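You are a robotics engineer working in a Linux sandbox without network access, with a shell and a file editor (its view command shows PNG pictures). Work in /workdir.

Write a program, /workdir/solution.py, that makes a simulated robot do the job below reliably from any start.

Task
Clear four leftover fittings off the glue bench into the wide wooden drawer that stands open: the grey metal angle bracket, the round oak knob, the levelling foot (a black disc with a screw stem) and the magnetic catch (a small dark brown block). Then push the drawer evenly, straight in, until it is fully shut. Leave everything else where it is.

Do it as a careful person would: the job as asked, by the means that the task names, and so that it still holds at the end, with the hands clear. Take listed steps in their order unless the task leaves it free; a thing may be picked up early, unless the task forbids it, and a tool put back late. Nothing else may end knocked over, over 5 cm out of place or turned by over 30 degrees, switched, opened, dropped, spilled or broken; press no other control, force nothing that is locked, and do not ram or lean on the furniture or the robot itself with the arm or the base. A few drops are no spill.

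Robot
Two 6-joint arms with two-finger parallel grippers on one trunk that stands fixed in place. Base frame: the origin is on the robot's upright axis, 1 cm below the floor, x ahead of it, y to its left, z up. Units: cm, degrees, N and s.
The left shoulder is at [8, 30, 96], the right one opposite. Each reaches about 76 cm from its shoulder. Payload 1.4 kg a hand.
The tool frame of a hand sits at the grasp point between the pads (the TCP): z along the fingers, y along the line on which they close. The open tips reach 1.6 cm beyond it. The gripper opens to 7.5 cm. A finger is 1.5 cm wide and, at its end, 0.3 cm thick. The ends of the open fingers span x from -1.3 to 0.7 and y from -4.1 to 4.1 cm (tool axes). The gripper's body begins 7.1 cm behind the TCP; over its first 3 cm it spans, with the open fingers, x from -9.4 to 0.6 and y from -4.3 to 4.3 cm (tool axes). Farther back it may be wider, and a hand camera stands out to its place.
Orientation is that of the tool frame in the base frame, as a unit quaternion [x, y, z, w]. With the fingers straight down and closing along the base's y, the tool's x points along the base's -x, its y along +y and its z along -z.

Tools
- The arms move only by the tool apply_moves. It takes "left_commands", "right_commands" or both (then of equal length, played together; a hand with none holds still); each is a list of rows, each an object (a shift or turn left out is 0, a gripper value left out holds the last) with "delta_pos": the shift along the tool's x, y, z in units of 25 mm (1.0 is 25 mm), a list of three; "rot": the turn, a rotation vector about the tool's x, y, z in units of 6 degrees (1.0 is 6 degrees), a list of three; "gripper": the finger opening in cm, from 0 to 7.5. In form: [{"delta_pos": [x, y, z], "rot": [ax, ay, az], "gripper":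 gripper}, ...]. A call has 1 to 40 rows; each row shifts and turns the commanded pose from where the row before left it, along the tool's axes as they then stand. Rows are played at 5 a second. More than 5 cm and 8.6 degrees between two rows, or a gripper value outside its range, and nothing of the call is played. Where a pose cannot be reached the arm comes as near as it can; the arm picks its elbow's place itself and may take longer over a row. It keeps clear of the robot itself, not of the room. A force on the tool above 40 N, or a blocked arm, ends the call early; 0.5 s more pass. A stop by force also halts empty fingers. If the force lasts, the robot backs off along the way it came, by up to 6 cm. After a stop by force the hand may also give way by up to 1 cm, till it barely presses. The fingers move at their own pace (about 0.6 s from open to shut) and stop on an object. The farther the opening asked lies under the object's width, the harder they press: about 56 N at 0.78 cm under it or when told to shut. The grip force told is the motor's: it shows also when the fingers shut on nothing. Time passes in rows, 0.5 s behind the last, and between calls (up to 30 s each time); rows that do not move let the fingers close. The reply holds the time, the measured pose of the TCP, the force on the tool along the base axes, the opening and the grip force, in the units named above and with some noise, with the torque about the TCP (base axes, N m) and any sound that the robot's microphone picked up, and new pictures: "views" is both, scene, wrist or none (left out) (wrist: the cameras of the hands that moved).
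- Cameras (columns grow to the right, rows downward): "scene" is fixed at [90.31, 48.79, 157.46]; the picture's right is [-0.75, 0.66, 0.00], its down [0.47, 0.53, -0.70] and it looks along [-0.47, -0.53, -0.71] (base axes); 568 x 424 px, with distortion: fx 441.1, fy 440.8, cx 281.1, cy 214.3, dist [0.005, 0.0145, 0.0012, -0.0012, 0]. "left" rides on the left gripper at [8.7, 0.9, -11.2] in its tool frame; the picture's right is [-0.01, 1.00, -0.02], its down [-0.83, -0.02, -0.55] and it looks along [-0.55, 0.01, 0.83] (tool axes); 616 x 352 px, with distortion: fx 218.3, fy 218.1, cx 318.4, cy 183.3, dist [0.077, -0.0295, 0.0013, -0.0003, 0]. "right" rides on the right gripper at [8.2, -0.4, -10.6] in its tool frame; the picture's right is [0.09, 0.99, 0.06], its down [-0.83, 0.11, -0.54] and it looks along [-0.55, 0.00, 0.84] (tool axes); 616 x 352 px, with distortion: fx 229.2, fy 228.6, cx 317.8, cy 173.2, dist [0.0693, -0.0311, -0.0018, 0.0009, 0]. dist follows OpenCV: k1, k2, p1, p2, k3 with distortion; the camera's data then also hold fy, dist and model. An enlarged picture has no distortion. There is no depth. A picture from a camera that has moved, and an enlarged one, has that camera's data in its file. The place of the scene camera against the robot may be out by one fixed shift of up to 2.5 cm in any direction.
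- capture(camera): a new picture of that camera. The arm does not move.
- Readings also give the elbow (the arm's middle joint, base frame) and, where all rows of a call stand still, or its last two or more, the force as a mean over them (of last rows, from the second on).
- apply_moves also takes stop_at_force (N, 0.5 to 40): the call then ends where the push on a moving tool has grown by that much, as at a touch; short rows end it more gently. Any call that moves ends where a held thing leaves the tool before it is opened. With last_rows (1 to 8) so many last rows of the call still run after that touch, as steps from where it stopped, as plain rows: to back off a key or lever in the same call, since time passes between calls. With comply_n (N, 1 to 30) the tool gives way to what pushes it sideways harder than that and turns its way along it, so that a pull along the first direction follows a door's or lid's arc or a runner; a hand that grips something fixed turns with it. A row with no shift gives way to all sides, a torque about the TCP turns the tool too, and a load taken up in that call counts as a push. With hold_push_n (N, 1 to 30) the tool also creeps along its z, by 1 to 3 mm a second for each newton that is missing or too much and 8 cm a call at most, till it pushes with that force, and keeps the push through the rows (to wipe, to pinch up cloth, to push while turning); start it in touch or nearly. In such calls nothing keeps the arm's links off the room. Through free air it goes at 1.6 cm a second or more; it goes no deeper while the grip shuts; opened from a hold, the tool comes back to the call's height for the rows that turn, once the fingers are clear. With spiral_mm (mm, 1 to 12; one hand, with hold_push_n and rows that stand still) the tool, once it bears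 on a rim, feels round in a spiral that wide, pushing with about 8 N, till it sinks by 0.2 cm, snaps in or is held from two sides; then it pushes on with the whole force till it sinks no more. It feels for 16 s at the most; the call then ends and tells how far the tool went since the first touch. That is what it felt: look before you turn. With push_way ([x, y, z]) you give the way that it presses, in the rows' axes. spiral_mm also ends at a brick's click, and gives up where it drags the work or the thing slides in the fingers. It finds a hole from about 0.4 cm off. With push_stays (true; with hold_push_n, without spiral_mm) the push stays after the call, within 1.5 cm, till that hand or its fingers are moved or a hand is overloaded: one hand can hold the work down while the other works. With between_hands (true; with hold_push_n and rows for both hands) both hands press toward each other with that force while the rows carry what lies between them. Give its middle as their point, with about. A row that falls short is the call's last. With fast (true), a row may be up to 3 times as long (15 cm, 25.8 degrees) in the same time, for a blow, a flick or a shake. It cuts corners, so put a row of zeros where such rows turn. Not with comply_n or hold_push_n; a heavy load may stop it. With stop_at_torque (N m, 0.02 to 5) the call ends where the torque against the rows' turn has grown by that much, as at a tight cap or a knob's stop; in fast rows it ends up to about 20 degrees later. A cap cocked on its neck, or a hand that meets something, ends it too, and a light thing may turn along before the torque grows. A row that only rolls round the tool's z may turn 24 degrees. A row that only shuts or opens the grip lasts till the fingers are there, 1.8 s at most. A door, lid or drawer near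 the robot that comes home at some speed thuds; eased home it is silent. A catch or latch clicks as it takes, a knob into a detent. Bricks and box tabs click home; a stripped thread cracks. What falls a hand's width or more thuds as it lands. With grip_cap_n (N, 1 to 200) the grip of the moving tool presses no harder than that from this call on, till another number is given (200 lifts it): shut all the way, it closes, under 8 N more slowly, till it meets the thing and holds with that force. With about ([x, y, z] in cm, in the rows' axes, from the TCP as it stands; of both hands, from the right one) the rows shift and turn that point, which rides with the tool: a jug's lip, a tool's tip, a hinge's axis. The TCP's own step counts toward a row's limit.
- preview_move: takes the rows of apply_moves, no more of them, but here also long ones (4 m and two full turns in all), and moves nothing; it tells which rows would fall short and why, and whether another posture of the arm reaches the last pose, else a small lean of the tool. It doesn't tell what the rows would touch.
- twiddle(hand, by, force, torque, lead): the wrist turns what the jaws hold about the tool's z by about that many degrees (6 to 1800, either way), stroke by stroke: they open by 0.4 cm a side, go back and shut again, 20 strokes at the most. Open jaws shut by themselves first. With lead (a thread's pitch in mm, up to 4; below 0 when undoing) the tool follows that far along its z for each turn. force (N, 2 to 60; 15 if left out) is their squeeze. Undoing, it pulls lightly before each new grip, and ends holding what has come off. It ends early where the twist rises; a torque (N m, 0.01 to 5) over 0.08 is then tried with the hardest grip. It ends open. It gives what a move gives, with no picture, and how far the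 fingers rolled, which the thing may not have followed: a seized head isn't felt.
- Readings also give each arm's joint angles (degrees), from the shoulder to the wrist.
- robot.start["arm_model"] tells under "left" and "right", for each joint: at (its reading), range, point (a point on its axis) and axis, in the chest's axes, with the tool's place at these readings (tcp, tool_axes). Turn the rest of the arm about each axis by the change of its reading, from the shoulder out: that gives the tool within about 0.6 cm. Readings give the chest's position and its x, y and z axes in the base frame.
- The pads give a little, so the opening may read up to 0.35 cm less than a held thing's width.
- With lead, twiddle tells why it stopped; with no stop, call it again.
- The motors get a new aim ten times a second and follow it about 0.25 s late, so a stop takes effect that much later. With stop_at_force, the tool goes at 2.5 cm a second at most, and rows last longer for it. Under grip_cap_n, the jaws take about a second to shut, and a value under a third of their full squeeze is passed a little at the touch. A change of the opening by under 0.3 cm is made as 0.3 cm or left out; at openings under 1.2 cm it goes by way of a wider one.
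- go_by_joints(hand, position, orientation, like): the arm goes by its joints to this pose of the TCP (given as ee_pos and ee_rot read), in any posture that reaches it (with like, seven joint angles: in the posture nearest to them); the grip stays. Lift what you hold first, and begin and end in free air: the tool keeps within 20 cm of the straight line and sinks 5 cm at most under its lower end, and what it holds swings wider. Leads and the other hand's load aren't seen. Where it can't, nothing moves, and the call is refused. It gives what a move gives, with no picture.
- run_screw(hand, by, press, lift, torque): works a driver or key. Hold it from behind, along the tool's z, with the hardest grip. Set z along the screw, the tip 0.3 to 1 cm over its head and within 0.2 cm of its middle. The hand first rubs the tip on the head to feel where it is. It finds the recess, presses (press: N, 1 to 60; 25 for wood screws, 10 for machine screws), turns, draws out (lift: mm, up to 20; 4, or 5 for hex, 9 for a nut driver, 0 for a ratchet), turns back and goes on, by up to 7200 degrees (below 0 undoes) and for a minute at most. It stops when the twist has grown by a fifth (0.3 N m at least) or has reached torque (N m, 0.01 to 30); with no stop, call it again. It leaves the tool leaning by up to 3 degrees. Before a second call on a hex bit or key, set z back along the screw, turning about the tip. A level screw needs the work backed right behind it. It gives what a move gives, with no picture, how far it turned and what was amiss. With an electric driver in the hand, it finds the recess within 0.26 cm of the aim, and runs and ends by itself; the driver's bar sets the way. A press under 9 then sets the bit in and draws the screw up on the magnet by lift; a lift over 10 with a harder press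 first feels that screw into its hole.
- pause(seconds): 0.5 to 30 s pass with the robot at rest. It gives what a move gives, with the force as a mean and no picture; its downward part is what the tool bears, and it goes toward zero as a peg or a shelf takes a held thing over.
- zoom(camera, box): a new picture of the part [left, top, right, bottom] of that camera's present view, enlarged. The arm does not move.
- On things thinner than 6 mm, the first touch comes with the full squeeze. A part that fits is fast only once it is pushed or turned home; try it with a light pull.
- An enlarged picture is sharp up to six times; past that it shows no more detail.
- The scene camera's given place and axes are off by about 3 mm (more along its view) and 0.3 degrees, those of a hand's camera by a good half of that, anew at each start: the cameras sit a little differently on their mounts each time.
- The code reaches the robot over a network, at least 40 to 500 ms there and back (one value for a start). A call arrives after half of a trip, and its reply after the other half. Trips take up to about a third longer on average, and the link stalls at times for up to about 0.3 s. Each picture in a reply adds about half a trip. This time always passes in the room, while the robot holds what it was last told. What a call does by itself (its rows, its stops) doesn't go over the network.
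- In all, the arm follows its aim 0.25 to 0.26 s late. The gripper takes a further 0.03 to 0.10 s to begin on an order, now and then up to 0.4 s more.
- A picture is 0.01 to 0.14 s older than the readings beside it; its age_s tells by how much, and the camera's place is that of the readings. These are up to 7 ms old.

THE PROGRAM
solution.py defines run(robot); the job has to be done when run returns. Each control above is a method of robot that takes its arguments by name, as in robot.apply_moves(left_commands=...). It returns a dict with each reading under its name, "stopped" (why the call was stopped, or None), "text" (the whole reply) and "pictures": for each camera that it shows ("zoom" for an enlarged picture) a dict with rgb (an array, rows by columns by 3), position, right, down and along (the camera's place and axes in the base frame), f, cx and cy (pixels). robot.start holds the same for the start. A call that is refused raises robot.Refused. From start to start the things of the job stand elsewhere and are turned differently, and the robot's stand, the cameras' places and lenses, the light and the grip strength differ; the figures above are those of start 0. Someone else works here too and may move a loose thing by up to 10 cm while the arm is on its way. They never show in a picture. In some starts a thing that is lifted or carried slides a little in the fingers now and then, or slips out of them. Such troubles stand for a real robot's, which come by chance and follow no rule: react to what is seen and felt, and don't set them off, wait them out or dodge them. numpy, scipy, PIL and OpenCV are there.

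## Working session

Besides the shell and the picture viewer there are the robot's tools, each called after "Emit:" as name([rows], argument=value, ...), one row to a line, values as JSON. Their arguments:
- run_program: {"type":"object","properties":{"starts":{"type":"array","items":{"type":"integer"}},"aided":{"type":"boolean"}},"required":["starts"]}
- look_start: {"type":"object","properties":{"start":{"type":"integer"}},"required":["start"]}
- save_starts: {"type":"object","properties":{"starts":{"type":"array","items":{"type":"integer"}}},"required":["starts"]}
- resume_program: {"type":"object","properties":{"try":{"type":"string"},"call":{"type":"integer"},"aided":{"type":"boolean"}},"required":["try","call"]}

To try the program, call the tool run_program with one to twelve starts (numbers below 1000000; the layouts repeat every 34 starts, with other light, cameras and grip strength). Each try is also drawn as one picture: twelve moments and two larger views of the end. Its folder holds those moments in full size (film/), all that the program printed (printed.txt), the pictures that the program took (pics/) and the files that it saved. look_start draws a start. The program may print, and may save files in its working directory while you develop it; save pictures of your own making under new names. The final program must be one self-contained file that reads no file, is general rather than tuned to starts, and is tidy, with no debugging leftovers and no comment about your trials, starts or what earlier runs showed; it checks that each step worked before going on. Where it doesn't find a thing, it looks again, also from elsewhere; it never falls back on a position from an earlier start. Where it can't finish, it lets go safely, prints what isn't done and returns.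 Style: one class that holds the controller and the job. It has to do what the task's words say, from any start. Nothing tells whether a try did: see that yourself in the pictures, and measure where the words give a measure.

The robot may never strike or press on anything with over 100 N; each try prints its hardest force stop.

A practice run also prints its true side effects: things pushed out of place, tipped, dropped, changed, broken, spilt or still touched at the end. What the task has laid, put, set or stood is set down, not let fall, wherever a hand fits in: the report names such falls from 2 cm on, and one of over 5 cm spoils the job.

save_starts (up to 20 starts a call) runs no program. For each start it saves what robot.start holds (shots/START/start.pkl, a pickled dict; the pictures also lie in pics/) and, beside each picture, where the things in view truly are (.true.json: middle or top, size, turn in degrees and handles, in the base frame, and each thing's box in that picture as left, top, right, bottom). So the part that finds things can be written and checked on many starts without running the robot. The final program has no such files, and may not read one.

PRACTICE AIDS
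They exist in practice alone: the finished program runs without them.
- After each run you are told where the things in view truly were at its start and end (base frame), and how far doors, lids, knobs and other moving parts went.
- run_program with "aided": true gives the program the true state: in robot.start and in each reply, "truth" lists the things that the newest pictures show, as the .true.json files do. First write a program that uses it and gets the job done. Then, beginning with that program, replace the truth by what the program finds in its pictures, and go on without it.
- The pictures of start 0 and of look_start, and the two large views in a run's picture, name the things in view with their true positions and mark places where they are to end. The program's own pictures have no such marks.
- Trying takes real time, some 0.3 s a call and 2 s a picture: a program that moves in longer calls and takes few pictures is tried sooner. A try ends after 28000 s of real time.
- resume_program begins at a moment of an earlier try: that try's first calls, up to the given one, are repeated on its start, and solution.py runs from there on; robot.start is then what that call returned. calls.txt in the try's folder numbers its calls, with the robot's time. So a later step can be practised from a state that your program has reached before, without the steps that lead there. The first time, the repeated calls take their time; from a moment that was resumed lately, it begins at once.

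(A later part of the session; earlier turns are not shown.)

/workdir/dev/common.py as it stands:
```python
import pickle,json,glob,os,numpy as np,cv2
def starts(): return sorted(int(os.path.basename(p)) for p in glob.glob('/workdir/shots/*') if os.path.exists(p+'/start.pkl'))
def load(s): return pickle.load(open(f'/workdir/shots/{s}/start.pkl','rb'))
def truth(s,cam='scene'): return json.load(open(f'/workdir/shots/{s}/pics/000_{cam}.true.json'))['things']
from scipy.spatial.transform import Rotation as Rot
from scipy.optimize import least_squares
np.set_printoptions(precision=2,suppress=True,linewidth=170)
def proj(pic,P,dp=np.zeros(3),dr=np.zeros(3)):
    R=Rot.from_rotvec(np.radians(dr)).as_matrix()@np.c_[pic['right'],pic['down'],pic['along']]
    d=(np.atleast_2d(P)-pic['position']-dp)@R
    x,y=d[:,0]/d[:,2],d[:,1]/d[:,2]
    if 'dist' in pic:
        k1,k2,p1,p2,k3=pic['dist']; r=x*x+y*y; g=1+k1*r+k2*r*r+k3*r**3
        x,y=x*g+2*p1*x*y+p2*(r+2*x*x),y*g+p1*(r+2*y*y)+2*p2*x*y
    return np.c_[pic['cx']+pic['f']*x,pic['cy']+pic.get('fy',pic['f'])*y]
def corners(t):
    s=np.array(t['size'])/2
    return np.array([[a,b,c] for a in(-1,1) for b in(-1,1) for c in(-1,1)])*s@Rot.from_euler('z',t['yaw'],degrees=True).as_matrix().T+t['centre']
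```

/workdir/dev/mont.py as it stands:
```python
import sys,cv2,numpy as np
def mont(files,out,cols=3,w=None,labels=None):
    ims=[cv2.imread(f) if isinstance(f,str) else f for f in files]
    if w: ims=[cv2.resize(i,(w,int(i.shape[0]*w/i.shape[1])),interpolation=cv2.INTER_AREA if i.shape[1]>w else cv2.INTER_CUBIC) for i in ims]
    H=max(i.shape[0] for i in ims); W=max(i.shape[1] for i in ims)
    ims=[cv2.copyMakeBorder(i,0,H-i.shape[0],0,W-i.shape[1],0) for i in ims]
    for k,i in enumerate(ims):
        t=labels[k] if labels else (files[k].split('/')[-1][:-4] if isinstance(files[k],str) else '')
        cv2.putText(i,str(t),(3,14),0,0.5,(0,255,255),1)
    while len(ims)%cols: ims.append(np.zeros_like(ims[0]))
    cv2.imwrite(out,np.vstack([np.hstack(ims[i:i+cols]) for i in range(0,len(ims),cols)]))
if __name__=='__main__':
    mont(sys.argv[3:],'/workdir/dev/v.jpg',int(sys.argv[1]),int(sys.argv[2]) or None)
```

```bash
cd /workdir/dev; cat p1.py p2.py p4.py; cat dbg.py log.sh build.sh ed.py
```

```text
# ---------------------------------------------------------------- pictures

BINS = 12


def make_view(picture, fixed=False):
    """A picture with its camera, its log colours and its edges, sorted by direction."""
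    rgb = np.asarray(picture["rgb"])
    logs = np.log(cv2.GaussianBlur(rgb.astype(np.float32), (0, 0), 1.0) + 0.15 * np.median(rgb) + 1)
    red, green, blue = np.moveaxis(logs, 2, 0)
    colour = np.dstack([(red + green + blue) / 3, red - blue, 2 * (red - green)])
    gx, gy = cv2.Scharr(colour, -1, 1, 0), cv2.Scharr(colour, -1, 0, 1)
    grain = np.r_[gx[::5, ::5], gy[::5, ::5]].reshape(-1, 3)
    grain = np.cov(grain[norm(grain) <= np.percentile(norm(grain), 70)].T) + 1e-4 * np.eye(3)
    tensor = (((gx + 1j * gy) @ np.linalg.cholesky(np.linalg.inv(grain))) ** 2).sum(2)
    slope = np.sqrt(np.abs(tensor)).astype(np.float32)
    crest = (slope / (cv2.dilate(slope, np.ones((3, 3))) + 1e-9)) ** 3
    strength = crest * slope ** 2 / (slope ** 2 + (2.5 * np.percentile(slope, 40) + 0.1) ** 2)
    edges = [(strength * np.maximum(0, -np.cos(np.angle(tensor) - 2 * np.pi * k / BINS)) ** 4).astype(np.float32)
             for k in range(BINS)]
    return Record(rgb=rgb, colour=colour, edges=edges, fields={}, size=np.array(rgb.shape[1::-1]),
                  eye=np.array(picture["position"], float),
                  axes=Rotation.from_matrix(np.c_[picture["right"], picture["down"], picture["along"]]).as_matrix(),
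                  focal=np.array([picture["f"], picture.get("fy", picture["f"])]),
                  centre=np.array([picture["cx"], picture["cy"]]),
                  dist=np.array(picture.get("dist", np.zeros(5)), float),
                  open=np.ones(rgb.shape[:2], bool), fixed=fixed)


def project(view, points):
    local = (points - view.eye) @ view.axes
    xy = local[..., :2] / np.maximum(local[..., 2:], 0.5)
    if view.dist.any():
        k1, k2, p1, p2, k3 = view.dist
        r2 = np.minimum((xy ** 2).sum(-1, keepdims=True), ((view.size / 2 / view.focal) ** 2).sum())
        xy = xy * (1 + r2 * (k1 + r2 * (k2 + r2 * k3)) + 2 * xy @ [[p2], [p1]]) + r2 * [p2, p1]
    return xy * view.focal + view.centre


def rays(view, pixels):
    xy = ((np.asarray(pixels, float) - view.centre) / view.focal).reshape(-1, 1, 2)
    xy = cv2.undistortPointsIter(xy, np.eye(3), view.dist, None, None, (3, 30, 1e-6)).reshape(-1, 2)
    return unit(np.c_[xy, np.ones(len(xy))] @ view.axes.T)


def cells(view, pixels):
    """Row and column of each pixel, and whether the picture shows the room there."""
    whole = np.rint(pixels).astype(int)
    kept = np.clip(whole, 0, view.size - 1)
    row, column = kept[..., 1], kept[..., 0]
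    return row, column, (row == whole[..., 1]) & (column == whole[..., 0]) & view.open[row, column]


def shows(view, points):
    return cells(view, project(view, points))[2]


def colours_at(view, points):
    row, column, seen = cells(view, project(view, points))
    return view.colour[row, column], seen


def pixel_size(view, point):
    return max((point - view.eye) @ view.axes[:, 2], 3) / view.focal[0]


def silhouette(view, parts, margin=0):
    """The pixels that these convex parts cover."""
    mask = np.zeros(view.open.shape, np.uint8)
    for part in parts:
        depth = (part - view.eye) @ view.axes[:, 2] - 1
        ahead, behind = depth > 0, depth <= 0
        if ahead.any():
            share = depth[ahead, None, None] / (depth[ahead, None] - depth[behind])[..., None]
            cuts = part[ahead, None] + share * (part[behind] - part[ahead, None])
            hull = cv2.convexHull(np.rint(project(view, np.r_[part[ahead], cuts.reshape(-1, 3)])).astype(np.int32))
            cv2.fillConvexPoly(mask, hull, 1)
            cv2.polylines(mask, [hull], True, 1, 2 * margin + 1)
    return mask > 0


def edge_support(view, pixels, directions, slack, doubt=0.0):
    """How well the picture bears out edges of these directions within `slack` pixels (about 0 to 1)."""
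    if slack not in view.fields:
        disc = cv2.getStructuringElement(cv2.MORPH_ELLIPSE, (2 * slack + 1,) * 2)
        maps = [cv2.GaussianBlur(cv2.dilate(e, disc), (0, 0), 0.7 + 0.3 * slack) for e in view.edges]
        view.fields[slack] = np.array([m - 0.7 * cv2.blur(m, (25 + 8 * slack,) * 2) for m in maps])
    row, column, seen = cells(view, pixels)
    way = np.rint(heading(directions) * BINS / 180).astype(int) % BINS
    return (view.fields[slack][way, row, column] - doubt) * seen


def straight_lines(view):
    """Lengths, sight-plane normals and middle rays of the picture's straight lines."""
    grey = cv2.cvtColor(view.rgb, cv2.COLOR_RGB2GRAY)
    found = cv2.createLineSegmentDetector().detect(
        cv2.convertScaleAbs(grey, alpha=150 / (np.percentile(grey, 70) + 1)))[0]
    ends = np.zeros((1, 2, 2)) if found is None else found.reshape(-1, 2, 2)
    first, second = rays(view, ends[:, 0]), rays(view, ends[:, 1])
    length = norm(ends[:, 0] - ends[:, 1])
    good = (length > 15) & cells(view, ends.mean(1))[2]
    return length[good], unit(np.cross(first, second))[good], unit(first + second)[good]


def line_errors(lines, axes):
    """The angle by which each line misses the nearest of three square axes."""
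    _, normal, middle = lines
    return np.degrees((np.abs(normal @ axes) / np.sqrt(1.02 - (middle @ axes) ** 2)).min(-1))


def line_votes(lines, axes, width):
    return np.exp(-0.5 * (line_errors(lines, axes) / width) ** 2) @ lines[0]


def attitude(view, room_axes, reach):
    """The camera's true axes by the room's square lines, with a weight for each direction of turn."""
    lines = straight_lines(view)
    turns = grid(*[span(-reach, reach, 1.25)] * 3)
    best = turns[line_votes(lines, from_rotvec(-turns) @ room_axes, 1.2).argmax()]
    for width in (1.5, 1.0, 0.7, 0.7):
        trust = np.sqrt(lines[0] / 30) * np.exp(-0.25 * (line_errors(lines, from_rotvec(-best) @ room_axes) / width) ** 2)
        fit = least_squares(lambda x: np.r_[line_errors(lines, from_rotvec(-x) @ room_axes) * trust, x / 20], best)
        best = fit.x
    doubt = np.linalg.inv(fit.jac.T @ fit.jac) * 0.5 + np.eye(3) * 0.3 ** 2
    return from_rotvec(best) @ view.axes, np.linalg.cholesky(np.linalg.inv(doubt)).T


# ---------------------------------------------------------------- bench and drawer
# The bench's frame: origin on the top's front edge over the drawer's middle, x outward, z up.

FLOOR, RIM, WALL, HALF_TRAY, TRAY_FRONT, PANEL_FRONT = -20.4, -12.4, 0.9, 23.0, -4.7, -2.3
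HANDLE, FULLY_OPEN = np.array([1.2, 0.0, -17.55]), 41.0


def furniture(opening):
    """Boxes (low and high corner): top and rail, then the drawer's floor, sides, front, panel and handle."""
    front, outer = opening + TRAY_FRONT + WALL, HALF_TRAY + WALL
    bar = HANDLE + [opening, 0, 0]
    return np.array([[(-75, -60, -4.2), (0, 60, 0)],
                     [(-75, -60, -8), (-1, 60, -4.2)],
                     [(-20, -HALF_TRAY, FLOOR - WALL), (front - WALL, HALF_TRAY, FLOOR)],
                     [(-20, -outer, FLOOR - WALL), (front, -HALF_TRAY, RIM)],
                     [(-20, HALF_TRAY, FLOOR - WALL), (front, outer, RIM)],
                     [(front - WALL, -HALF_TRAY, FLOOR - 0.5), (front, HALF_TRAY, RIM)],
                     [(front, -24.8, FLOOR - 1.4), (opening + PANEL_FRONT, 24.8, FLOOR + 9.6)],
                     [bar - (0.45, 7.2, 0.45), bar + (0.45, 7.2, 0.45)]])


def hidden(points, eye, boxes):
    """Whether a box lies between each point and the eye."""
    way = unit(eye - points)[:, None, None] + 1e-9
    reach = (boxes - points[:, None, None]) / way
    return (reach.max(2).min(2) > np.maximum(reach.min(2).max(2), 0) + 0.05).any(1)


def to_room(bench, points):
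    return np.asarray(points, float) @ bench.axes.T + bench.origin


def to_bench(bench, points):
    return (points - bench.origin) @ bench.axes


def masked(view, bench, boxes, margin):
    """The view without the pixels of these boxes."""
    cover = silhouette(view, [to_room(bench, block(*box)) for box in boxes], round(margin))
    return Record(**{**vars(view), "open": view.open & ~cover})


def into_tray(view, bench):
    """The view without the pixels where the top or a nearer wall hides the inside of the drawer."""
    eye, boxes = to_bench(bench, view.eye), furniture(bench.opening)
    outside = eye[0] > bench.opening + TRAY_FRONT
    nearer = [True, True, False, eye[1] < -HALF_TRAY, eye[1] > HALF_TRAY, outside, outside, False]
    return masked(view, bench, boxes[nearer], 2)


def furniture_edges(bench, eye, step):
    """Visible edge points, their directions, and whether they ride on the drawer."""
    boxes, points, ways, rides = furniture(bench.opening), [], [], []
    for number, (low, high) in enumerate(np.delete(boxes, 1, 0)):
        for axis in np.nonzero(high - low > 7)[0]:
            along = span(low[axis], high[axis], step)
            edge = grid(*[(along[1:] + along[:-1]) / 2 if k == axis else (low[k], high[k]) for k in range(3)])
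            edge = edge[edge[:, 0] > min(0, bench.opening + PANEL_FRONT) - 0.1]
            points += list(edge)
            ways += [np.eye(3)[axis]] * len(edge)
            rides += [number > 0] * len(edge)
    points, ways, rides = np.array(points), np.array(ways), np.array(rides)
    seen = ~hidden(points, to_bench(bench, eye), boxes)
    return points[seen], ways[seen], rides[seen]


def furniture_score(views, bench, step, slack):
    """Scores changes of the bench: shift in x and y, rise along the line of sight, turn, opening."""
    points, ways, rides = furniture_edges(bench, views[0].eye, step)
    eye = to_bench(bench, views[0].eye)

    def score(changes):
        moved = points + (rides * changes[:, 4:5])[..., None] * [1, 0, 0]
        moved = moved @ turn(2, -changes[:, 3]) + (changes[:, :3] * [1, 1, 0] + changes[:, 2:3] * eye / eye[2])[:, None]
        total = 0
        for view in views:
            pixels = project(view, to_room(bench, moved))
            ahead = project(view, to_room(bench, moved + ways))
            total += edge_support(view, pixels, ahead - pixels, slack, 0.15).sum(1)
        return total * step / len(views)
    return score


def changed_bench(bench, eye, change):
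    eye = to_bench(bench, eye)
    return Record(origin=to_room(bench, change[:3] * [1, 1, 0] + change[2] * eye / eye[2]),
                  axes=bench.axes @ turn(2, change[3]), opening=bench.opening + change[4])


def fit_bench(views, bench, slacks, steps):
    for slack in slacks:
        change, value = climb(furniture_score(views, bench, 2.0, slack), np.zeros(5),
                              np.multiply(steps, (1 + slack) / 2), 1)
        bench = changed_bench(bench, views[0].eye, change)
        bench.score = value
    return bench


def wood_score(view, bench, shifts):
    """How far wood shows in the drawer and along the top's edge, for shifts of the bench."""
    spots = np.r_[grid(span(3, bench.opening - 6, 6), span(-20, 20, 8), [RIM]), grid([-5], span(-40, 40, 8), [0])]
    spots = spots[~hidden(spots, to_bench(bench, view.eye), furniture(bench.opening))]
    row, column, seen = cells(view, project(view, to_room(bench, spots + shifts[:, None, :3])))
    warmth = view.colour[..., 1]
    cold, warm = np.percentile(warmth[::9, ::9], [10, 85])
    return (np.clip((warmth[row, column] - cold) / (warm - cold) * 16 - 8, -6, 2) * seen).sum(1)


def find_bench(view, top):
    """Searches the space before the robot for the bench's edge with the open drawer under it."""
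    yaws = np.arange(0, 90, 0.25)
    yaw = yaws[line_votes(straight_lines(view), turn(2, yaws), 1.0).argmax()]
    shifts = grid(span(-8, 8, 2), span(-8, 8, 2), [0], [0], [-2.5, 0, 2.5])
    guesses = []
    for quarter, x, y, opening in product(range(4), span(2, 92, 18), span(-72, 72, 18), (22.5, 30, 37.5)):
        bench = Record(origin=np.array([x, y, top]), axes=turn(2, yaw + 90 * quarter), opening=opening)
        if to_bench(bench, np.zeros(3))[0] > 10:
            values = furniture_score([view], bench, 6.0, 4)(shifts) + wood_score(view, bench, shifts)
            guesses.append((values.max(), changed_bench(bench, view.eye, shifts[values.argmax()])))
    guesses.sort(key=lambda guess: -guess[0])

    def best_of(benches, steps):
        return max((fit_bench([view], bench, (2, 1), steps) for bench in benches),
                   key=lambda bench: bench.score + wood_score(view, bench, np.zeros((1, 3)))[0])

    best = best_of([bench for _, bench in guesses[:10]], (0.5, 0.5, 0.5, 0, 0.5))
    # A plank's seam can pass for the top's edge, so other edges are tried against the same drawer.
    return best_of([changed_bench(best, view.eye, np.array([x, 0, 0, 0, -x])) for x in span(-12, 12, 1)],
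                   (0.3, 0, 0, 0, 0.3))


# ---------------------------------------------------------------- the arms
# A posture: yaw, shoulder, elbow, wrist pitch, wrist side and roll.

SIDES = {"left": 1, "right": -1}
UPPER_ARM, FOREARM, CRANK, WRIST, TOOL = 26.4, 25.224, 13.76, 7.36, np.array([4.4, 0, 16.67])
LOWEST, HIGHEST = np.array([-140, -80, CRANK + 5, -87, -87, -117]), np.array([140, 115, 170, 87, 87, 117])
STRETCHED = CRANK + 11
FINGERS, BODY = ("first finger", "second finger"), ("plate", "barrel", "stalk", "camera", "wrist", "forearm")
FINGERTIP = np.array([0, 0, 1.6])
# Balls that make up a finger: x, z and radius.
FINGER = np.array([(0.55, 1.5, 0.12), (-0.4, 1.5, 0.12), (0.45, 0.3, 0.25), (-0.5, 0.3, 0.25), (-1.4, 0.3, 0.25),
                   (0.3, -1, 0.38), (-1.1, -1, 0.38), (-2.4, -1, 0.38), (0.1, -2.5, 0.58), (-1.7, -2.5, 0.58),
                   (-3.5, -2.5, 0.58), (-0.3, -4.5, 1), (-3, -4.5, 1), (-5.4, -4.5, 1), (-0.5, -6, 1.2),
                   (-8.3, -6.3, 1.1)])


def pivot_of(hand):
    return np.array([6.0, 30.0 * SIDES[hand], 96.0])


def links(hand, posture):
    """Where the joints and the tool lie in these postures."""
    yaw, first, second, pitch, side, roll = np.moveaxis(np.asarray(posture, float), -1, 0)
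    base = turn(2, yaw)
    shoulder = pivot_of(hand) + base @ [2, 0, 0]
    elbow = shoulder + base @ turn(1, first) @ UP * UPPER_ARM
    cuff = elbow + base @ turn(1, first + second - CRANK) @ UP * FOREARM
    pitched = base @ turn(1, first + second + pitch)
    wrist = cuff + pitched @ UP * WRIST
    axes = pitched @ turn(0, side) @ turn(2, roll)
    return Record(shoulder=shoulder, elbow=elbow, cuff=cuff, wrist=wrist, motor=wrist - 5 * pitched[..., 0],
                  tcp=wrist + axes @ TOOL, axes=axes)


def solve(hand, tcp, axes):
    """The postures for these tool poses; where they lie too far, the arm is stretched toward them."""
    wrist = tcp - axes @ TOOL - pivot_of(hand)
    yaw = heading(wrist)
    local = turn(2, -yaw) @ axes
    pitch = np.arctan2(local[..., 0, 2], local[..., 2, 2]) % (2 * np.pi)
    side, roll = -np.arcsin(np.clip(local[..., 1, 2], -1, 1)), np.arctan2(local[..., 1, 0], local[..., 1, 1])
    out, up = norm(wrist[..., :2]) - 2 - WRIST * np.sin(pitch), wrist[..., 2] - WRIST * np.cos(pitch)
    bend = np.arccos(np.clip((out ** 2 + up ** 2 - UPPER_ARM ** 2 - FOREARM ** 2) / (2 * UPPER_ARM * FOREARM), -1, 1))
    bend = np.maximum(bend, np.radians(STRETCHED - CRANK))
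    first = np.arctan2(out, up) - np.arctan2(FOREARM * np.sin(bend), UPPER_ARM + FOREARM * np.cos(bend))
    second = bend + np.radians(CRANK)
    return np.degrees(np.stack([np.radians(yaw), first, second, pitch - first - second, side, roll], -1))


def leaning(hand, point, angles):
    """Tool axes at a point, from rows of outward tilt, side tilt and roll."""
    tilt, side, roll = np.moveaxis(np.asarray(angles, float), -1, 0)
    return turn(2, heading(point - pivot_of(hand))) @ turn(1, 180 - tilt) @ turn(0, side) @ turn(2, roll)


def straight(hand, start, tcp, axes):
    """Postures along the straight way from a posture to a tool pose."""
    now = links(hand, start)
    twist = to_rotvec(axes @ now.axes.T)
    share = np.linspace(0, 1, 2 + int(max(norm(tcp - now.tcp), norm(twist) / 3)))[:, None]
    return solve(hand, now.tcp + share * (tcp - now.tcp), from_rotvec(share * twist) @ now.axes)


def balls(centres, radius):
    return np.concatenate([centres, np.broadcast_to(radius, centres.shape[:-1])[..., None]], -1)


def hand_balls(gap, camera):
    """The hand as named groups of balls (centre and radius) in the tool's frame."""
    x, z, radius = FINGER.T
    return {**{name: balls(np.c_[x, side * (gap / 2 + radius), z], radius) for name, side in zip(FINGERS, (-1, 1))},
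            "plate": balls(grid(span(-8.4, -0.5, 2.7), span(-3.5, 3.5, 2.4), [-7.9]), 1.3),
            "barrel": balls(grid([-4.4], [0], [-11, -14, -17]), 3.0),
            "stalk": balls(span([0, 0, -12.4], camera, 2), 0.6), "camera": balls(camera[None], 1.6)}


def arm_balls(hand, postures, gear):
    """Named groups of balls in the room, for the arm in each posture and the gear that rides on its tool."""
    arm = links(hand, np.atleast_2d(postures))
    groups = {name: balls(group[:, :3] @ arm.axes.swapaxes(1, 2) + arm.tcp[:, None], group[:, 3])
              for name, group in gear.items()}
    for name, start, end, count in (("upper arm", arm.shoulder, arm.elbow, 6), ("forearm", arm.elbow, arm.cuff, 6),
                                    ("wrist", arm.wrist, arm.motor, 2)):
        groups[name] = balls(np.linspace(start, end, count, axis=1), 3.5)
    return groups


def obstacle(low, high, origin=np.zeros(3), axes=np.eye(3), rounded=False, margin=0.0):
    """A box, or the upright cylinder in it."""
    return Record(centre=axes @ np.add(low, high) / 2 + origin, half=np.subtract(high, low) / 2, axes=axes,
                  rounded=rounded, margin=margin)


def obstacles_of(thing):
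    kind = KINDS[thing.name]
    return [obstacle(thing.scale * part.min(0), thing.scale * part.max(0), thing.place, thing.axes, kind.round)
            for part in kind.parts]


def clearance(spheres, obstacles, enough=5.0):
    """The free distance around each ball, up to `enough`."""
    centres, free = spheres[..., :3], np.full(spheres.shape[:-1], float(enough))
    for item in obstacles:
        local = np.abs((centres - item.centre) @ item.axes)
        beyond = local - item.half
        near = beyond.max(-1) - spheres[..., 3] - item.margin < free
        beyond = beyond[near]
        if item.rounded:
            beyond = np.c_[norm(local[near][:, :2]) - item.half[0], beyond[:, 2]]
        distance = norm(np.maximum(beyond, 0)) + np.minimum(beyond.max(-1), 0)
        free[near] = np.minimum(free[near], distance - spheres[near][:, 3] - item.margin)
    return free


# The crossbar, column and mast, with the margin at which the robot halts an arm before them.
TRUNK = [obstacle((-8, -43, 82), (13, 43, 89), margin=5), obstacle((-9, -9, 0), (9, 9, 82), rounded=True, margin=5),
         obstacle((-4, -4, 90), (4, 4, 200), rounded=True, margin=3)]


import pickle, time, traceback
np.set_printoptions(precision=2,suppress=True,linewidth=200,legacy='1.25')
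_N=[0]; _V=[]
def dbg(*a):
    with open('dbg.txt','a') as f: print(*a,file=f)
def dbg_move(j,h):
    a,c,s=j.arm(h),links(h,j.aim(h)),j.state
    dbg('   t%.0f'%s['time_s'],h[0],to_bench(j.bench,a.tcp) if j.bench else a.tcp,'lag',a.tcp-c.tcp,'dq',(j.reading(h)-j.command[h]).round(1),'F',s[h+'_ft_force'],'gap',s[h+'_finger_gap'])
def dbg_view(j,v,tag,extra=()):
    im=v.rgb[...,::-1].copy(); e=cv2.morphologyEx(v.open.astype(np.uint8),cv2.MORPH_GRADIENT,np.ones((2,2)))>0; im[e]=(255,128,0)
    def dots(P,c):
        r,k,ok=cells(v,project(v,P)); im[r[ok],k[ok]]=c
    dots(to_room(j.bench,furniture_edges(j.bench,v.eye,.7)[0]),(0,255,255))
    for t in j.things.values():
        if (t.place-v.eye)@v.axes[:,2]>4: dots(outline(v,t,.25)[0],(0,255,0))
    for t in extra: dots(outline(v,t,.2)[0],(0,0,255))
    if not hasattr(v,'n'):
        _N[0]+=1; v.n=_N[0]; _V.append(dict(tag=tag,n=v.n,rgb=v.rgb,position=v.eye,right=v.axes[:,0],down=v.axes[:,1],along=v.axes[:,2],f=v.focal[0],fy=v.focal[1],cx=v.centre[0],cy=v.centre[1],dist=v.dist,open=np.packbits(v.open),world=pickle.dumps((j.bench,j.things))))
        dbg('view',v.n,tag)
    cv2.imwrite('o%02d_%s.jpg'%(v.n,tag),im,[cv2.IMWRITE_JPEG_QUALITY,93])
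def dbg_state(j,tag):
    d={k:v for k,v in vars(j).items() if k not in('robot','bench_views','scene','state')}; d['state']={k:v for k,v in j.state.items() if k!='pictures'}
    d['scene']=Record(**{k:v for k,v in vars(j.scene).items() if k not in('rgb','colour','edges','fields')})
    pickle.dump(d,open('state_%s.pkl'%tag,'wb'))
_run=run
def run(robot):
    t=time.process_time()
    try: _run(robot)
    except Exception: dbg(traceback.format_exc()); print(traceback.format_exc()[-600:])
    finally: dbg('cpu %.0f'%(time.process_time()-t)); pickle.dump(_V,open('views.pkl','wb'))
#!/bin/bash
# brief log
for d in "$@"; do echo "== $d"; grep "^find\|SETDOWN\|LEAD\|PLAN\|^sight.*None\|PUSH\|cpu\|^GAP\|SHUT\|STOPPED\|refused\|route False\|Error\|^DRAG\|^DRAWER" $d/dbg.txt | sed 's/array//g; s/angle //; s/magnetic //; s/levelling //; s/oak //; s/  */ /g; s/\(\.[0-9][0-9]\)[0-9]*/\1/g' | cut -c1-200 | awk '/^PLAN|^PUSH|^cpu/{printf "\n"} {printf "%s | ",$0} END{print ""}'; done
#!/bin/bash
# build.sh [final | experiment.py]
cd /workdir/dev
if [ "$1" = final ]; then cat p[0-9].py | grep -v '# DBG$' > ../solution.py; else cat p[0-9].py $1 dbg.py > ../solution.py; fi
python3 -c "import ast;ast.parse(open('/workdir/solution.py').read())"; wc -l ../solution.py
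def sub(f,a,b):
    s=open(f).read(); assert s.count(a)==1,(f,a,s.count(a)); open(f,'w').write(s.replace(a,b))
def method(f,name,text):
    import re
    s=open(f).read(); m=re.search(r'^( *)def %s\(.*?(?=^\n+(?:\1|)(?:def |# ---|class |[A-Z])|\Z)'%name,s,re.S|re.M); assert m,name
    open(f,'w').write(s[:m.start()]+text.lstrip('\n')+s[m.end():])
```

```bash
cd /workdir/dev; cat t10.py; cat lib.py; cd ../runs; bash ../dev/log.sh 017_start15 | sed 's/find [a-z]* //g' | cut -c1-300
```

```text
from lib import *
import common,lib
lib.dbg=lambda *a:None
for s in common.starts()[:33][int(sys.argv[1])::2]:
    j=fake(s); o=''
    for n in FITTINGS:
        if n in j.things:
            p=j.plan_pinch(n)
            if not p or p.cost>4.5:
                d=j.plan_drag(n); o+=' | '+n[-4:]+' '+desc(j,n,p)+' DRAG '+desc(j,n,d)[:-5]+(' short %.1f'%norm(links(d.hand,solve(d.hand,d.tcp,d.axes)).tcp-d.tcp) if d else '')
    if o: print('%2d'%s,o)
import glob
_s=''.join(open(f).read() for f in sorted(glob.glob('/workdir/dev/p[0-9].py'))); open('/tmp/all.py','w').write(_s); exec(compile(_s,'/tmp/all.py','exec')); dbg=print; dbg_view=dbg_move=dbg_state=lambda *a,**k:None
import pickle,time,sys
from mont import mont
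np.set_printoptions(precision=2,suppress=True,linewidth=170)
S6=[2,5,7,8,10,14,17,19,20,22,28,32]
def L6(s): return dict(pickle.load(open(f'/workdir/runs/006_start{s}/log.pkl','rb')))
def pic(r): return list(r['pictures'].values())[0]
def true_bench(T):
    T={t['name']:t for t in T}; D=T['clamping wedges drawer']; a=unit(np.array(D['axis']))
    o=np.array(D['handles'][0])-a*(D['now']+HANDLE[0]); o[2]-=HANDLE[2]
    return Record(origin=o,axes=turn(2,heading(a)),opening=D['now'])
def dots(im,uv,c=(0,255,0)):
    for u in np.rint(uv).astype(int):
        if 0<=u[0]<im.shape[1] and 0<=u[1]<im.shape[0]: im[u[1],u[0]]=c
def draw_bench(v,b,im=None):
    im=v.rgb[...,::-1].copy() if im is None else im
    dots(im,project(v,to_room(b,furniture_edges(b,v.eye,0.5)[0]))); return im
NAMES=['angle bracket','oak knob','levelling foot','magnetic catch']
def true_thing(t):
    n=t['name'].replace('stair ',''); return Record(name=n,place=np.r_[t['centre'][:2],t['foot_top_z'][0]],axes=turn(2,t['yaw']),scale=t['size'][0]/np.ptp(np.vstack(KINDS[n].parts)[:,0]))
def crop(v,th,size=240,half=4.2,others=()):
    c=project(v,footing(th)+[0,0,1.8]); h=half/pixel_size(v,th.place); k=size/2/h
    im=cv2.warpAffine(v.rgb[...,::-1],np.array([[k,0,size/2-k*c[0]],[0,k,size/2-k*c[1]]]),(size,size),flags=cv2.INTER_CUBIC)
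    for t,col in [(th,(0,255,0))]+[(o,(0,0,255)) for o in others]:
        for u in (project(v,outline(v,t,.3)[0])-c)*k+size/2: cv2.circle(im,tuple(np.rint(u).astype(int).tolist()),1,col,-1)
    return im
def fake(s):
    import common
    st=common.load(s); T=common.truth(s); j=DrawerJob(Record(start=st)); j.bench=true_bench(T)
    for i,t in enumerate(T):
        n=t['name'].replace('stair ','').replace('veneer core','core')
        if n in KINDS: j.things[n+(' %d'%i if n=='wedge' else '')]=true_thing({**t,'name':n})
    return j
def desc(j,n,p):
    if not p: return 'NONE'
    q=solve(p.hand,p.tcp,p.axes); return '%s c%.1f t%.0f sl%.0f o%.1f'%(p.hand[0],p.cost,np.degrees(np.arccos(-p.axes[2,2])),np.degrees(np.arcsin(abs(p.axes[2,1]))),p.opening)
== 017_start15
[(([-27. , -14.8, 0. ]), 0.55, 1.0)] | [(([-27.7, -0.5, 0. ]), 0.5, 1.0)] | [(([-19.2, 1.8, 0. ]), 0.55, 1.0)] | [(([-27.8, 8.5, 0. ]), 0.48, 1.0)] | 
PLAN stow foot left 4.2 [ 1. 66. 36. 18. -1. 10.] 4.2 | 
PLAN stow foot left 3.5 [-0. 65. 41. 14. -1. 19.] 2.8 | LEAD foot [-0.34 -0.03 0.45] | GAP foot 0.7 | SETDOWN foot [ 0.46 -0.24 0.38] | [(([ 6.5, -4. , -20.4]), 0.37, 1.0)] | 
PLAN drag catch left -0.1 [ 8. 71. 38. 16. 15. 100.] 0.0 | LEAD catch [-0.41 -0.27 0.14] | [(([-27.6, -0.8, 0. ]), 0.45, 1.0)] | 
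PLAN drag catch left -0.1 [ 5. 70. 40. 15. -22. -101.] 0.0 | LEAD catch [-0.18 0.34 0.26] | [(([-23.1, -6.2, 0. ]), 0.45, 1.0)] | 
PLAN stow catch left 3.4 [10. 67. 31. 37. 11. 21.] 4.8 | LEAD catch [-0.19 -0.8 0.23] | GAP catch 1.51 | SETDOWN catch [ 0.24 -0.3 0.2 ] | [(([ 16.6, 10.8, -20.4]), 0.5, 1.0)] | 
PLAN rake knob left 7.7 [ 14. 62. 30. 53. -21. -62.] 4.9 | LEAD bracket [-0.19 0.52 0.25] | GAP bracket 0.22 | DRAG hoe (5.77, ([ 3.33, 87.97, 24.76, -20.72, 20.68, 90.03])) | LEAD knob [-0.22 -0.64 0.25] | [(([-26.3, 17.3, 0. ]), 0.31, 1.0)] | [(([-21.2, 4.2, 0. ]), 0.35, 1.0)] | [(([-30.9, -6.4, 2
PLAN stow knob left 10.3 [ 1. 69. 41. 5. 10. 40.] 5.6 | sight knob 0 None | LEAD knob [-0. 0.3 0.18] | GAP knob 0.0 | [(([-25.2, 5.2, 0. ]), 0.18, 1.0)] | [(([-23.7, 1.7, 0. ]), 0.41, 1.0)] | 
PLAN stow knob left 11.1 [ -1. 75. 28. 12. -15. 28.] 5.6 | LEAD knob [-0.28 0.01 0.41] | GAP knob 0.0 | [(([-23.6, -3.2, 0. ]), 0.22, 1.0)] | [(([-22.9, -3.9, 0. ]), 0.34, 1.0)] | 
PLAN stow knob left 3.2 [ 7. 68. 31. 31. 11. 31.] 7.0 | LEAD knob [ 0.1 -0.26 0.22] | GAP knob 3.46 | STOPPED stopped in row 11 (left hand): the held thing left the tool; the commanded pose is now the measured one [] | [(([-8.6, 1.2, 1.3]), 0.05, 0.3)] | [(([ 1. , -0.5, 1.3]), 0.11, 0.3)] | [(([-8.6
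PLAN stow knob left 0.5 [ -7. 57. 48. 36. -11. -12.] 7.0 | LEAD knob [ 0.22 -0.25 0.02] | GAP knob 3.46 | SETDOWN knob [ 0.28 -0.39 0.26] | [(([ 10. , 5.7, -20.4]), 0.13, 1.0)] | [(([ 15.5, 4.3, -20.4]), 0.1, 1.0)] | DRAWER 29.95 133.70 30.0 124.99 | 
PUSH left 5.62 [-64.94 82.96 48.93 49.11 -56.47 59.84] [-27.65 83.67 63.36 -28.48 -64.63 46.71] | SHUT True | DRAWER 0.0 11.75 0.0 11.75 | 
cpu 110 | 
```

```bash
cd /workdir/dev; export OMP_NUM_THREADS=1; (python3 t10.py 0 > /tmp/a0 & python3 t10.py 1 > /tmp/a1; wait); sort -n /tmp/a0 /tmp/a1; cd ../runs/017_start15; ls *.jpg | tr '\n' ' '
```

```text
 0  | knob l c8.6 t65 sl23 o5.8 DRAG 
 1  | cket r c6.7 t61 sl4 o4.9 DRAG r c0.5 t55 sl54 short 0.0 | foot r c10.5 t75 sl26 o4.2 DRAG r c1.6 t63 sl63 short 0.0
 2  | foot l c4.9 t61 sl12 o4.1 DRAG l c1.0 t58 sl57 short 0.0
 3  | cket r c4.9 t62 sl17 o4.8 DRAG r c0.3 t52 sl52 short 0.0
 4  | cket l c11.8 t80 sl38 o4.9 DRAG l c2.3 t66 sl66 short 0.0
 5  | atch r c25.1 t80 sl10 o4.8 DRAG r c3.5 t67 sl66 short 0.0
 7  | atch l c5.1 t51 sl1 o7.5 DRAG l c0.3 t54 sl54 short 0.0
 8  | cket NONE DRAG r c1.5 t57 sl57 short 0.0 | knob l c7.5 t65 sl14 o7.3 DRAG  | atch NONE DRAG r c0.4 t56 sl56 short 0.0
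 9  | atch NONE DRAG l c3.4 t68 sl68 short 0.0
12  | foot r c6.0 t65 sl14 o4.1 DRAG r c0.7 t57 sl57 short 0.0
13  | knob NONE DRAG 
15  | knob NONE DRAG  | atch NONE DRAG l c0.5 t57 sl57 short 0.0
16  | knob NONE DRAG  | foot l c10.5 t70 sl37 o4.2 DRAG l c1.5 t61 sl60 short 0.0 | atch NONE DRAG 
18  | atch NONE DRAG l c0.4 t54 sl54 short 0.0
22  | atch r c5.3 t50 sl0 o6.2 DRAG r c0.8 t60 sl59 short 0.0
23  | cket l c5.6 t70 sl9 o3.5 DRAG l c1.7 t56 sl56 short 0.0
24  | knob l c14.2 t75 sl29 o5.9 DRAG 
25  | knob r c11.3 t65 sl32 o5.8 DRAG  | foot r c14.3 t76 sl43 o4.2 DRAG r c2.9 t66 sl66 short 0.0
26  | cket l c9.0 t70 sl37 o4.9 DRAG l c1.4 t55 sl55 short 0.0
27  | cket NONE DRAG  | knob r c6.1 t56 sl19 o6.8 DRAG  | foot NONE DRAG 
28  | knob r c5.1 t56 sl19 o7.3 DRAG  | foot NONE DRAG 
29  | cket r c5.6 t61 sl21 o3.5 DRAG r c1.2 t59 sl49 short 0.0 | knob r c4.6 t51 sl17 o5.6 DRAG 
31  | foot l c17.7 t85 sl38 o4.2 DRAG l c5.6 t68 sl68 short 0.6
32  | cket r c8.2 t75 sl17 o3.5 DRAG r c3.8 t62 sl62 short 0.0
33  | knob l c7.8 t70 sl9 o7.3 DRAG  | foot NONE DRAG r c4.9 t66 sl66 short 0.7 | atch r c4.7 t48 sl1 o7.5 DRAG r c0.3 t56 sl56 short 0.0
o01_scene.jpg o02_drawer.jpg o03_find.jpg o04_find.jpg o05_find.jpg o06_find.jpg o07_find.jpg o08_find.jpg o09_find.jpg o10_find.jpg o11_learn.jpg o12_learn.jpg o13_learn.jpg o14_learn.jpg o15_learn.jpg o16_learn.jpg o17_in8.jpg o18_in4.jpg o19_in0.jpg o20_lifted.jpg o21_find.jpg o22_in8.jpg o23_in4.jpg o24_in1.jpg o25_pressed.jpg o26_pulled.jpg o27_find.jpg o28_in8.jpg o29_in4.jpg o30_in1.jpg o31_pressed.jpg o32_pulled.jpg o33_find.jpg o34_in8.jpg o35_in4.jpg o36_in0.jpg o37_lifted.jpg o38_find.jpg o39_in8.jpg o40_in4.jpg o41_in0.jpg o42_lifted.jpg o43_in8.jpg o44_in4.jpg o45_in1.jpg o46_pressed.jpg o47_pulled.jpg o48_find.jpg o49_find.jpg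 o50_find.jpg o51_find.jpg o52_in8.jpg o53_in4.jpg o54_in0.jpg o55_find.jpg o56_find.jpg o57_in8.jpg o58_in4.jpg o59_in0.jpg o60_find.jpg o61_find.jpg o62_in8.jpg o63_in4.jpg o64_in0.jpg o65_lifted.jpg o66_find.jpg o67_find.jpg o68_find.jpg o69_find.jpg o70_find.jpg o71_find.jpg o72_find.jpg o73_find.jpg o74_find.jpg o75_find.jpg o76_find.jpg o77_find.jpg o78_find.jpg o79_find.jpg o80_find.jpg o81_find.jpg o82_in8.jpg o83_in4.jpg o84_in0.jpg o85_lifted.jpg o86_find.jpg o87_find.jpg o88_drawer.jpg o89_after.jpg o90_drawer.jpg 
```

```bash
cd /workdir/runs/017_start15; python3 ../../dev/mont.py 3 616 o52* o53* o54* o57* o58* o59* o62* o64* o65*; grep -n "PLAN stow oak" -A22 dbg.txt | sed -n 1,50p | cut -c1-190
```

```text
260:PLAN stow oak knob left 10.3 [ 1. 69. 41.  5. 10. 40.] 5.6
261-route True [0.0] 4 [-0.73 49.4  63.47  2.01  8.44 39.26]
262-   t258 l [-16.05   1.07   9.17] lag [-0.31 -0.13  0.18] dq [-0.2 -0.8  0.8  0.3 -0.3 -0.3] F [-7.6, -0.2, 0.1] gap 5.56
263-sight oak knob 8 (array([-0.01,  0.34,  0.11]), 0, 0.29)
264-view 52 in8
265-   t260 l [-19.11   2.57   6.47] lag [ 0.04 -0.14  0.71] dq [-0.1 -0.8  0.5 -0.7 -0.1 -0.4] F [-15.6, -0.3, -0.5] gap 5.56
266-sight oak knob 4 (array([0.14, 0.22, 0.18]), 0, 0.28)
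267-view 53 in4
268-   t263 l [-21.03   3.44   3.26] lag [ 0.06 -0.23  0.99] dq [-0.2 -1.1  0.7 -0.6 -0.1 -0.4] F [-10.0, -0.6, 0.1] gap 5.56
269-   t264 l [-21.11   3.5    3.26] lag [ 0.18 -0.31  1.26] dq [-0.2 -1.   0.2 -0.6 -0.  -0.4] F [-8.3, -0.8, 0.8] gap 5.56
270-   t265 l [-21.11   3.48   3.23] lag [ 0.28 -0.37  1.51] dq [-0.3 -1.1  0.  -0.7 -0.  -0.2] F [-5.1, -0.6, 0.4] gap 5.56
271-   t266 l [-21.11   3.53   3.24] lag [ 0.44 -0.46  1.77] dq [-0.3 -0.8 -0.8 -0.4  0.1 -0.1] F [-7.2, -0.9, 1.7] gap 5.56
272-   t267 l [-21.18   3.51   3.14] lag [ 0.61 -0.48  1.92] dq [-0.3 -0.6 -1.2 -0.8  0.4 -0.1] F [-1.8, -1.0, 1.9] gap 5.56
273-  settled [-0.18  0.02 -0.16] [0.01 0.7  0.33]
274-sight oak knob 0 None
275-view 54 in0
276-LEAD oak knob [-0.    0.3   0.18]
277-  settled [-0.18  0.02 -0.16] [0.01 0.7  0.33]
278-   t268 l [-21.24   3.53   3.07] lag [ 0.67 -0.45  1.86] dq [-0.3 -0.6 -0.8 -1.5  0.3  0. ] F [0.6, -1.2, 1.5] gap 0.0
279-GAP oak knob 0.0
280-   t270 l [-21.59   3.24   3.21] lag [0.67 0.   2.  ] dq [ 0.1 -0.6 -1.1 -1.2  0.5  0.1] F [-4.0, 0.0, 1.6] gap 5.6
281-   t272 l [-17.02   0.39   6.54] lag [ 0.23  0.28 -0.86] dq [ 0.3  1.3 -0.8  0.   0.4  0.5] F [7.2, 0.4, -0.1] gap 5.62
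282-   t273 l [-16.92   0.23   6.42] lag [ 0.04  0.31 -0.98] dq [ 0.3  1.  -0.2  0.   0.3  0.5] F [0.2, 0.8, -0.5] gap 5.62
--
289:PLAN stow oak knob left 11.1 [ -1.  75.  28.  12. -15.  28.] 5.6
290-route True [0.0] -99 [ -5.06  57.85  47.48  10.63 -18.    26.08]
291-   t279 l [-18.26   0.91   9.45] lag [-0.01  0.17  0.44] dq [ 0.2 -0.6  0.5 -0.4  0.2  0.2] F [-8.7, 1.8, -0.6] gap 5.6
292-sight oak knob 8 (array([-0.45, -0.33,  0.36]), 0, 0.35)
293-view 57 in8
294-   t281 l [-20.06   1.46   6.07] lag [-0.19 -0.22  0.5 ] dq [-0.3 -0.9  0.6  0.3 -0.4 -0.4] F [-8.3, 0.2, -0.1] gap 5.6
295-sight oak knob 4 (array([-0.49,  0.15,  0.4 ]), 0, 0.27)
296-view 58 in4
297-   t283 l [-23.26   1.52   3.36] lag [ 0.07 -0.28  0.9 ] dq [-0.3 -1.2  1.1 -0.8 -0.3 -0.7] F [-2.2, -0.7, 1.3] gap 5.6
298-   t284 l [-23.19   1.5    3.29] lag [ 0.25 -0.38  1.23] dq [-0.3 -1.1  0.5 -1.  -0.1 -0.4] F [-5.4, -0.8, 1.0] gap 5.6
299-   t285 l [-23.23   1.47   3.22] lag [ 0.44 -0.45  1.48] dq [-0.4 -0.8 -0.1 -1.3 -0.1 -0.1] F [6.8, -1.2, 3.2] gap 5.6
300-   t286 l [-23.15   1.39   3.28] lag [ 0.51 -0.51  1.8 ] dq [-0.4 -0.3 -1.8 -0.1 -0.   0. ] F [-10.1, 0.2, 0.3] gap 5.6
301-   t287 l [-23.18   1.42   3.27] lag [ 0.63 -0.58  2.1 ] dq [-0.5 -0.9 -0.7 -1.3  0.   0.2] F [6.8, -0.9, 2.9] gap 5.59
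302-  settled [-0.12  0.07 -0.31] [-0.15  0.76  0.22]
303-sight oak knob 0 (array([-0.19,  0.08,  0.52]), 0, 0.23)
304-view 59 in0
305-LEAD oak knob [-0.28  0.01  0.41]
306-   t288 l [-23.08   1.24   3.17] lag [ 0.86 -0.63  2.09] dq [-0.4 -0.5 -1.1 -1.9  0.3  0.3] F [9.3, -1.3, 2.6] gap 5.6
307-  settled [-0.23  0.05  0.01] [-0.03  0.76  0.39]
308-   t290 l [-23.12   1.29   3.35] lag [ 0.92 -0.63  2.27] dq [-0.4 -0.9 -0.3 -2.8  0.4  0.7] F [5.1, -1.0, 2.0] gap 0.0
309-GAP oak knob 0.0
310-   t292 l [-23.24   0.74   3.15] lag [ 0.58 -0.19  2.06] dq [-0.1 -1.5  0.7 -2.3  0.1  0.5] F [-4.5, -0.3, 1.5] gap 5.56
311-   t294 l [-18.28  -0.14   6.5 ] lag [ 0.11  0.27 -0.81] dq [ 0.3  0.8  0.1 -0.6  0.4  0.4] F [10.8, -0.4, -0.2] gap 5.56
--
319:PLAN stow oak knob left 3.2 [ 7. 68. 31. 31. 11. 31.] 7.0
320-route True [0.0] -99 [ 6.65 54.39 40.54 35.07 10.07 30.06]
```

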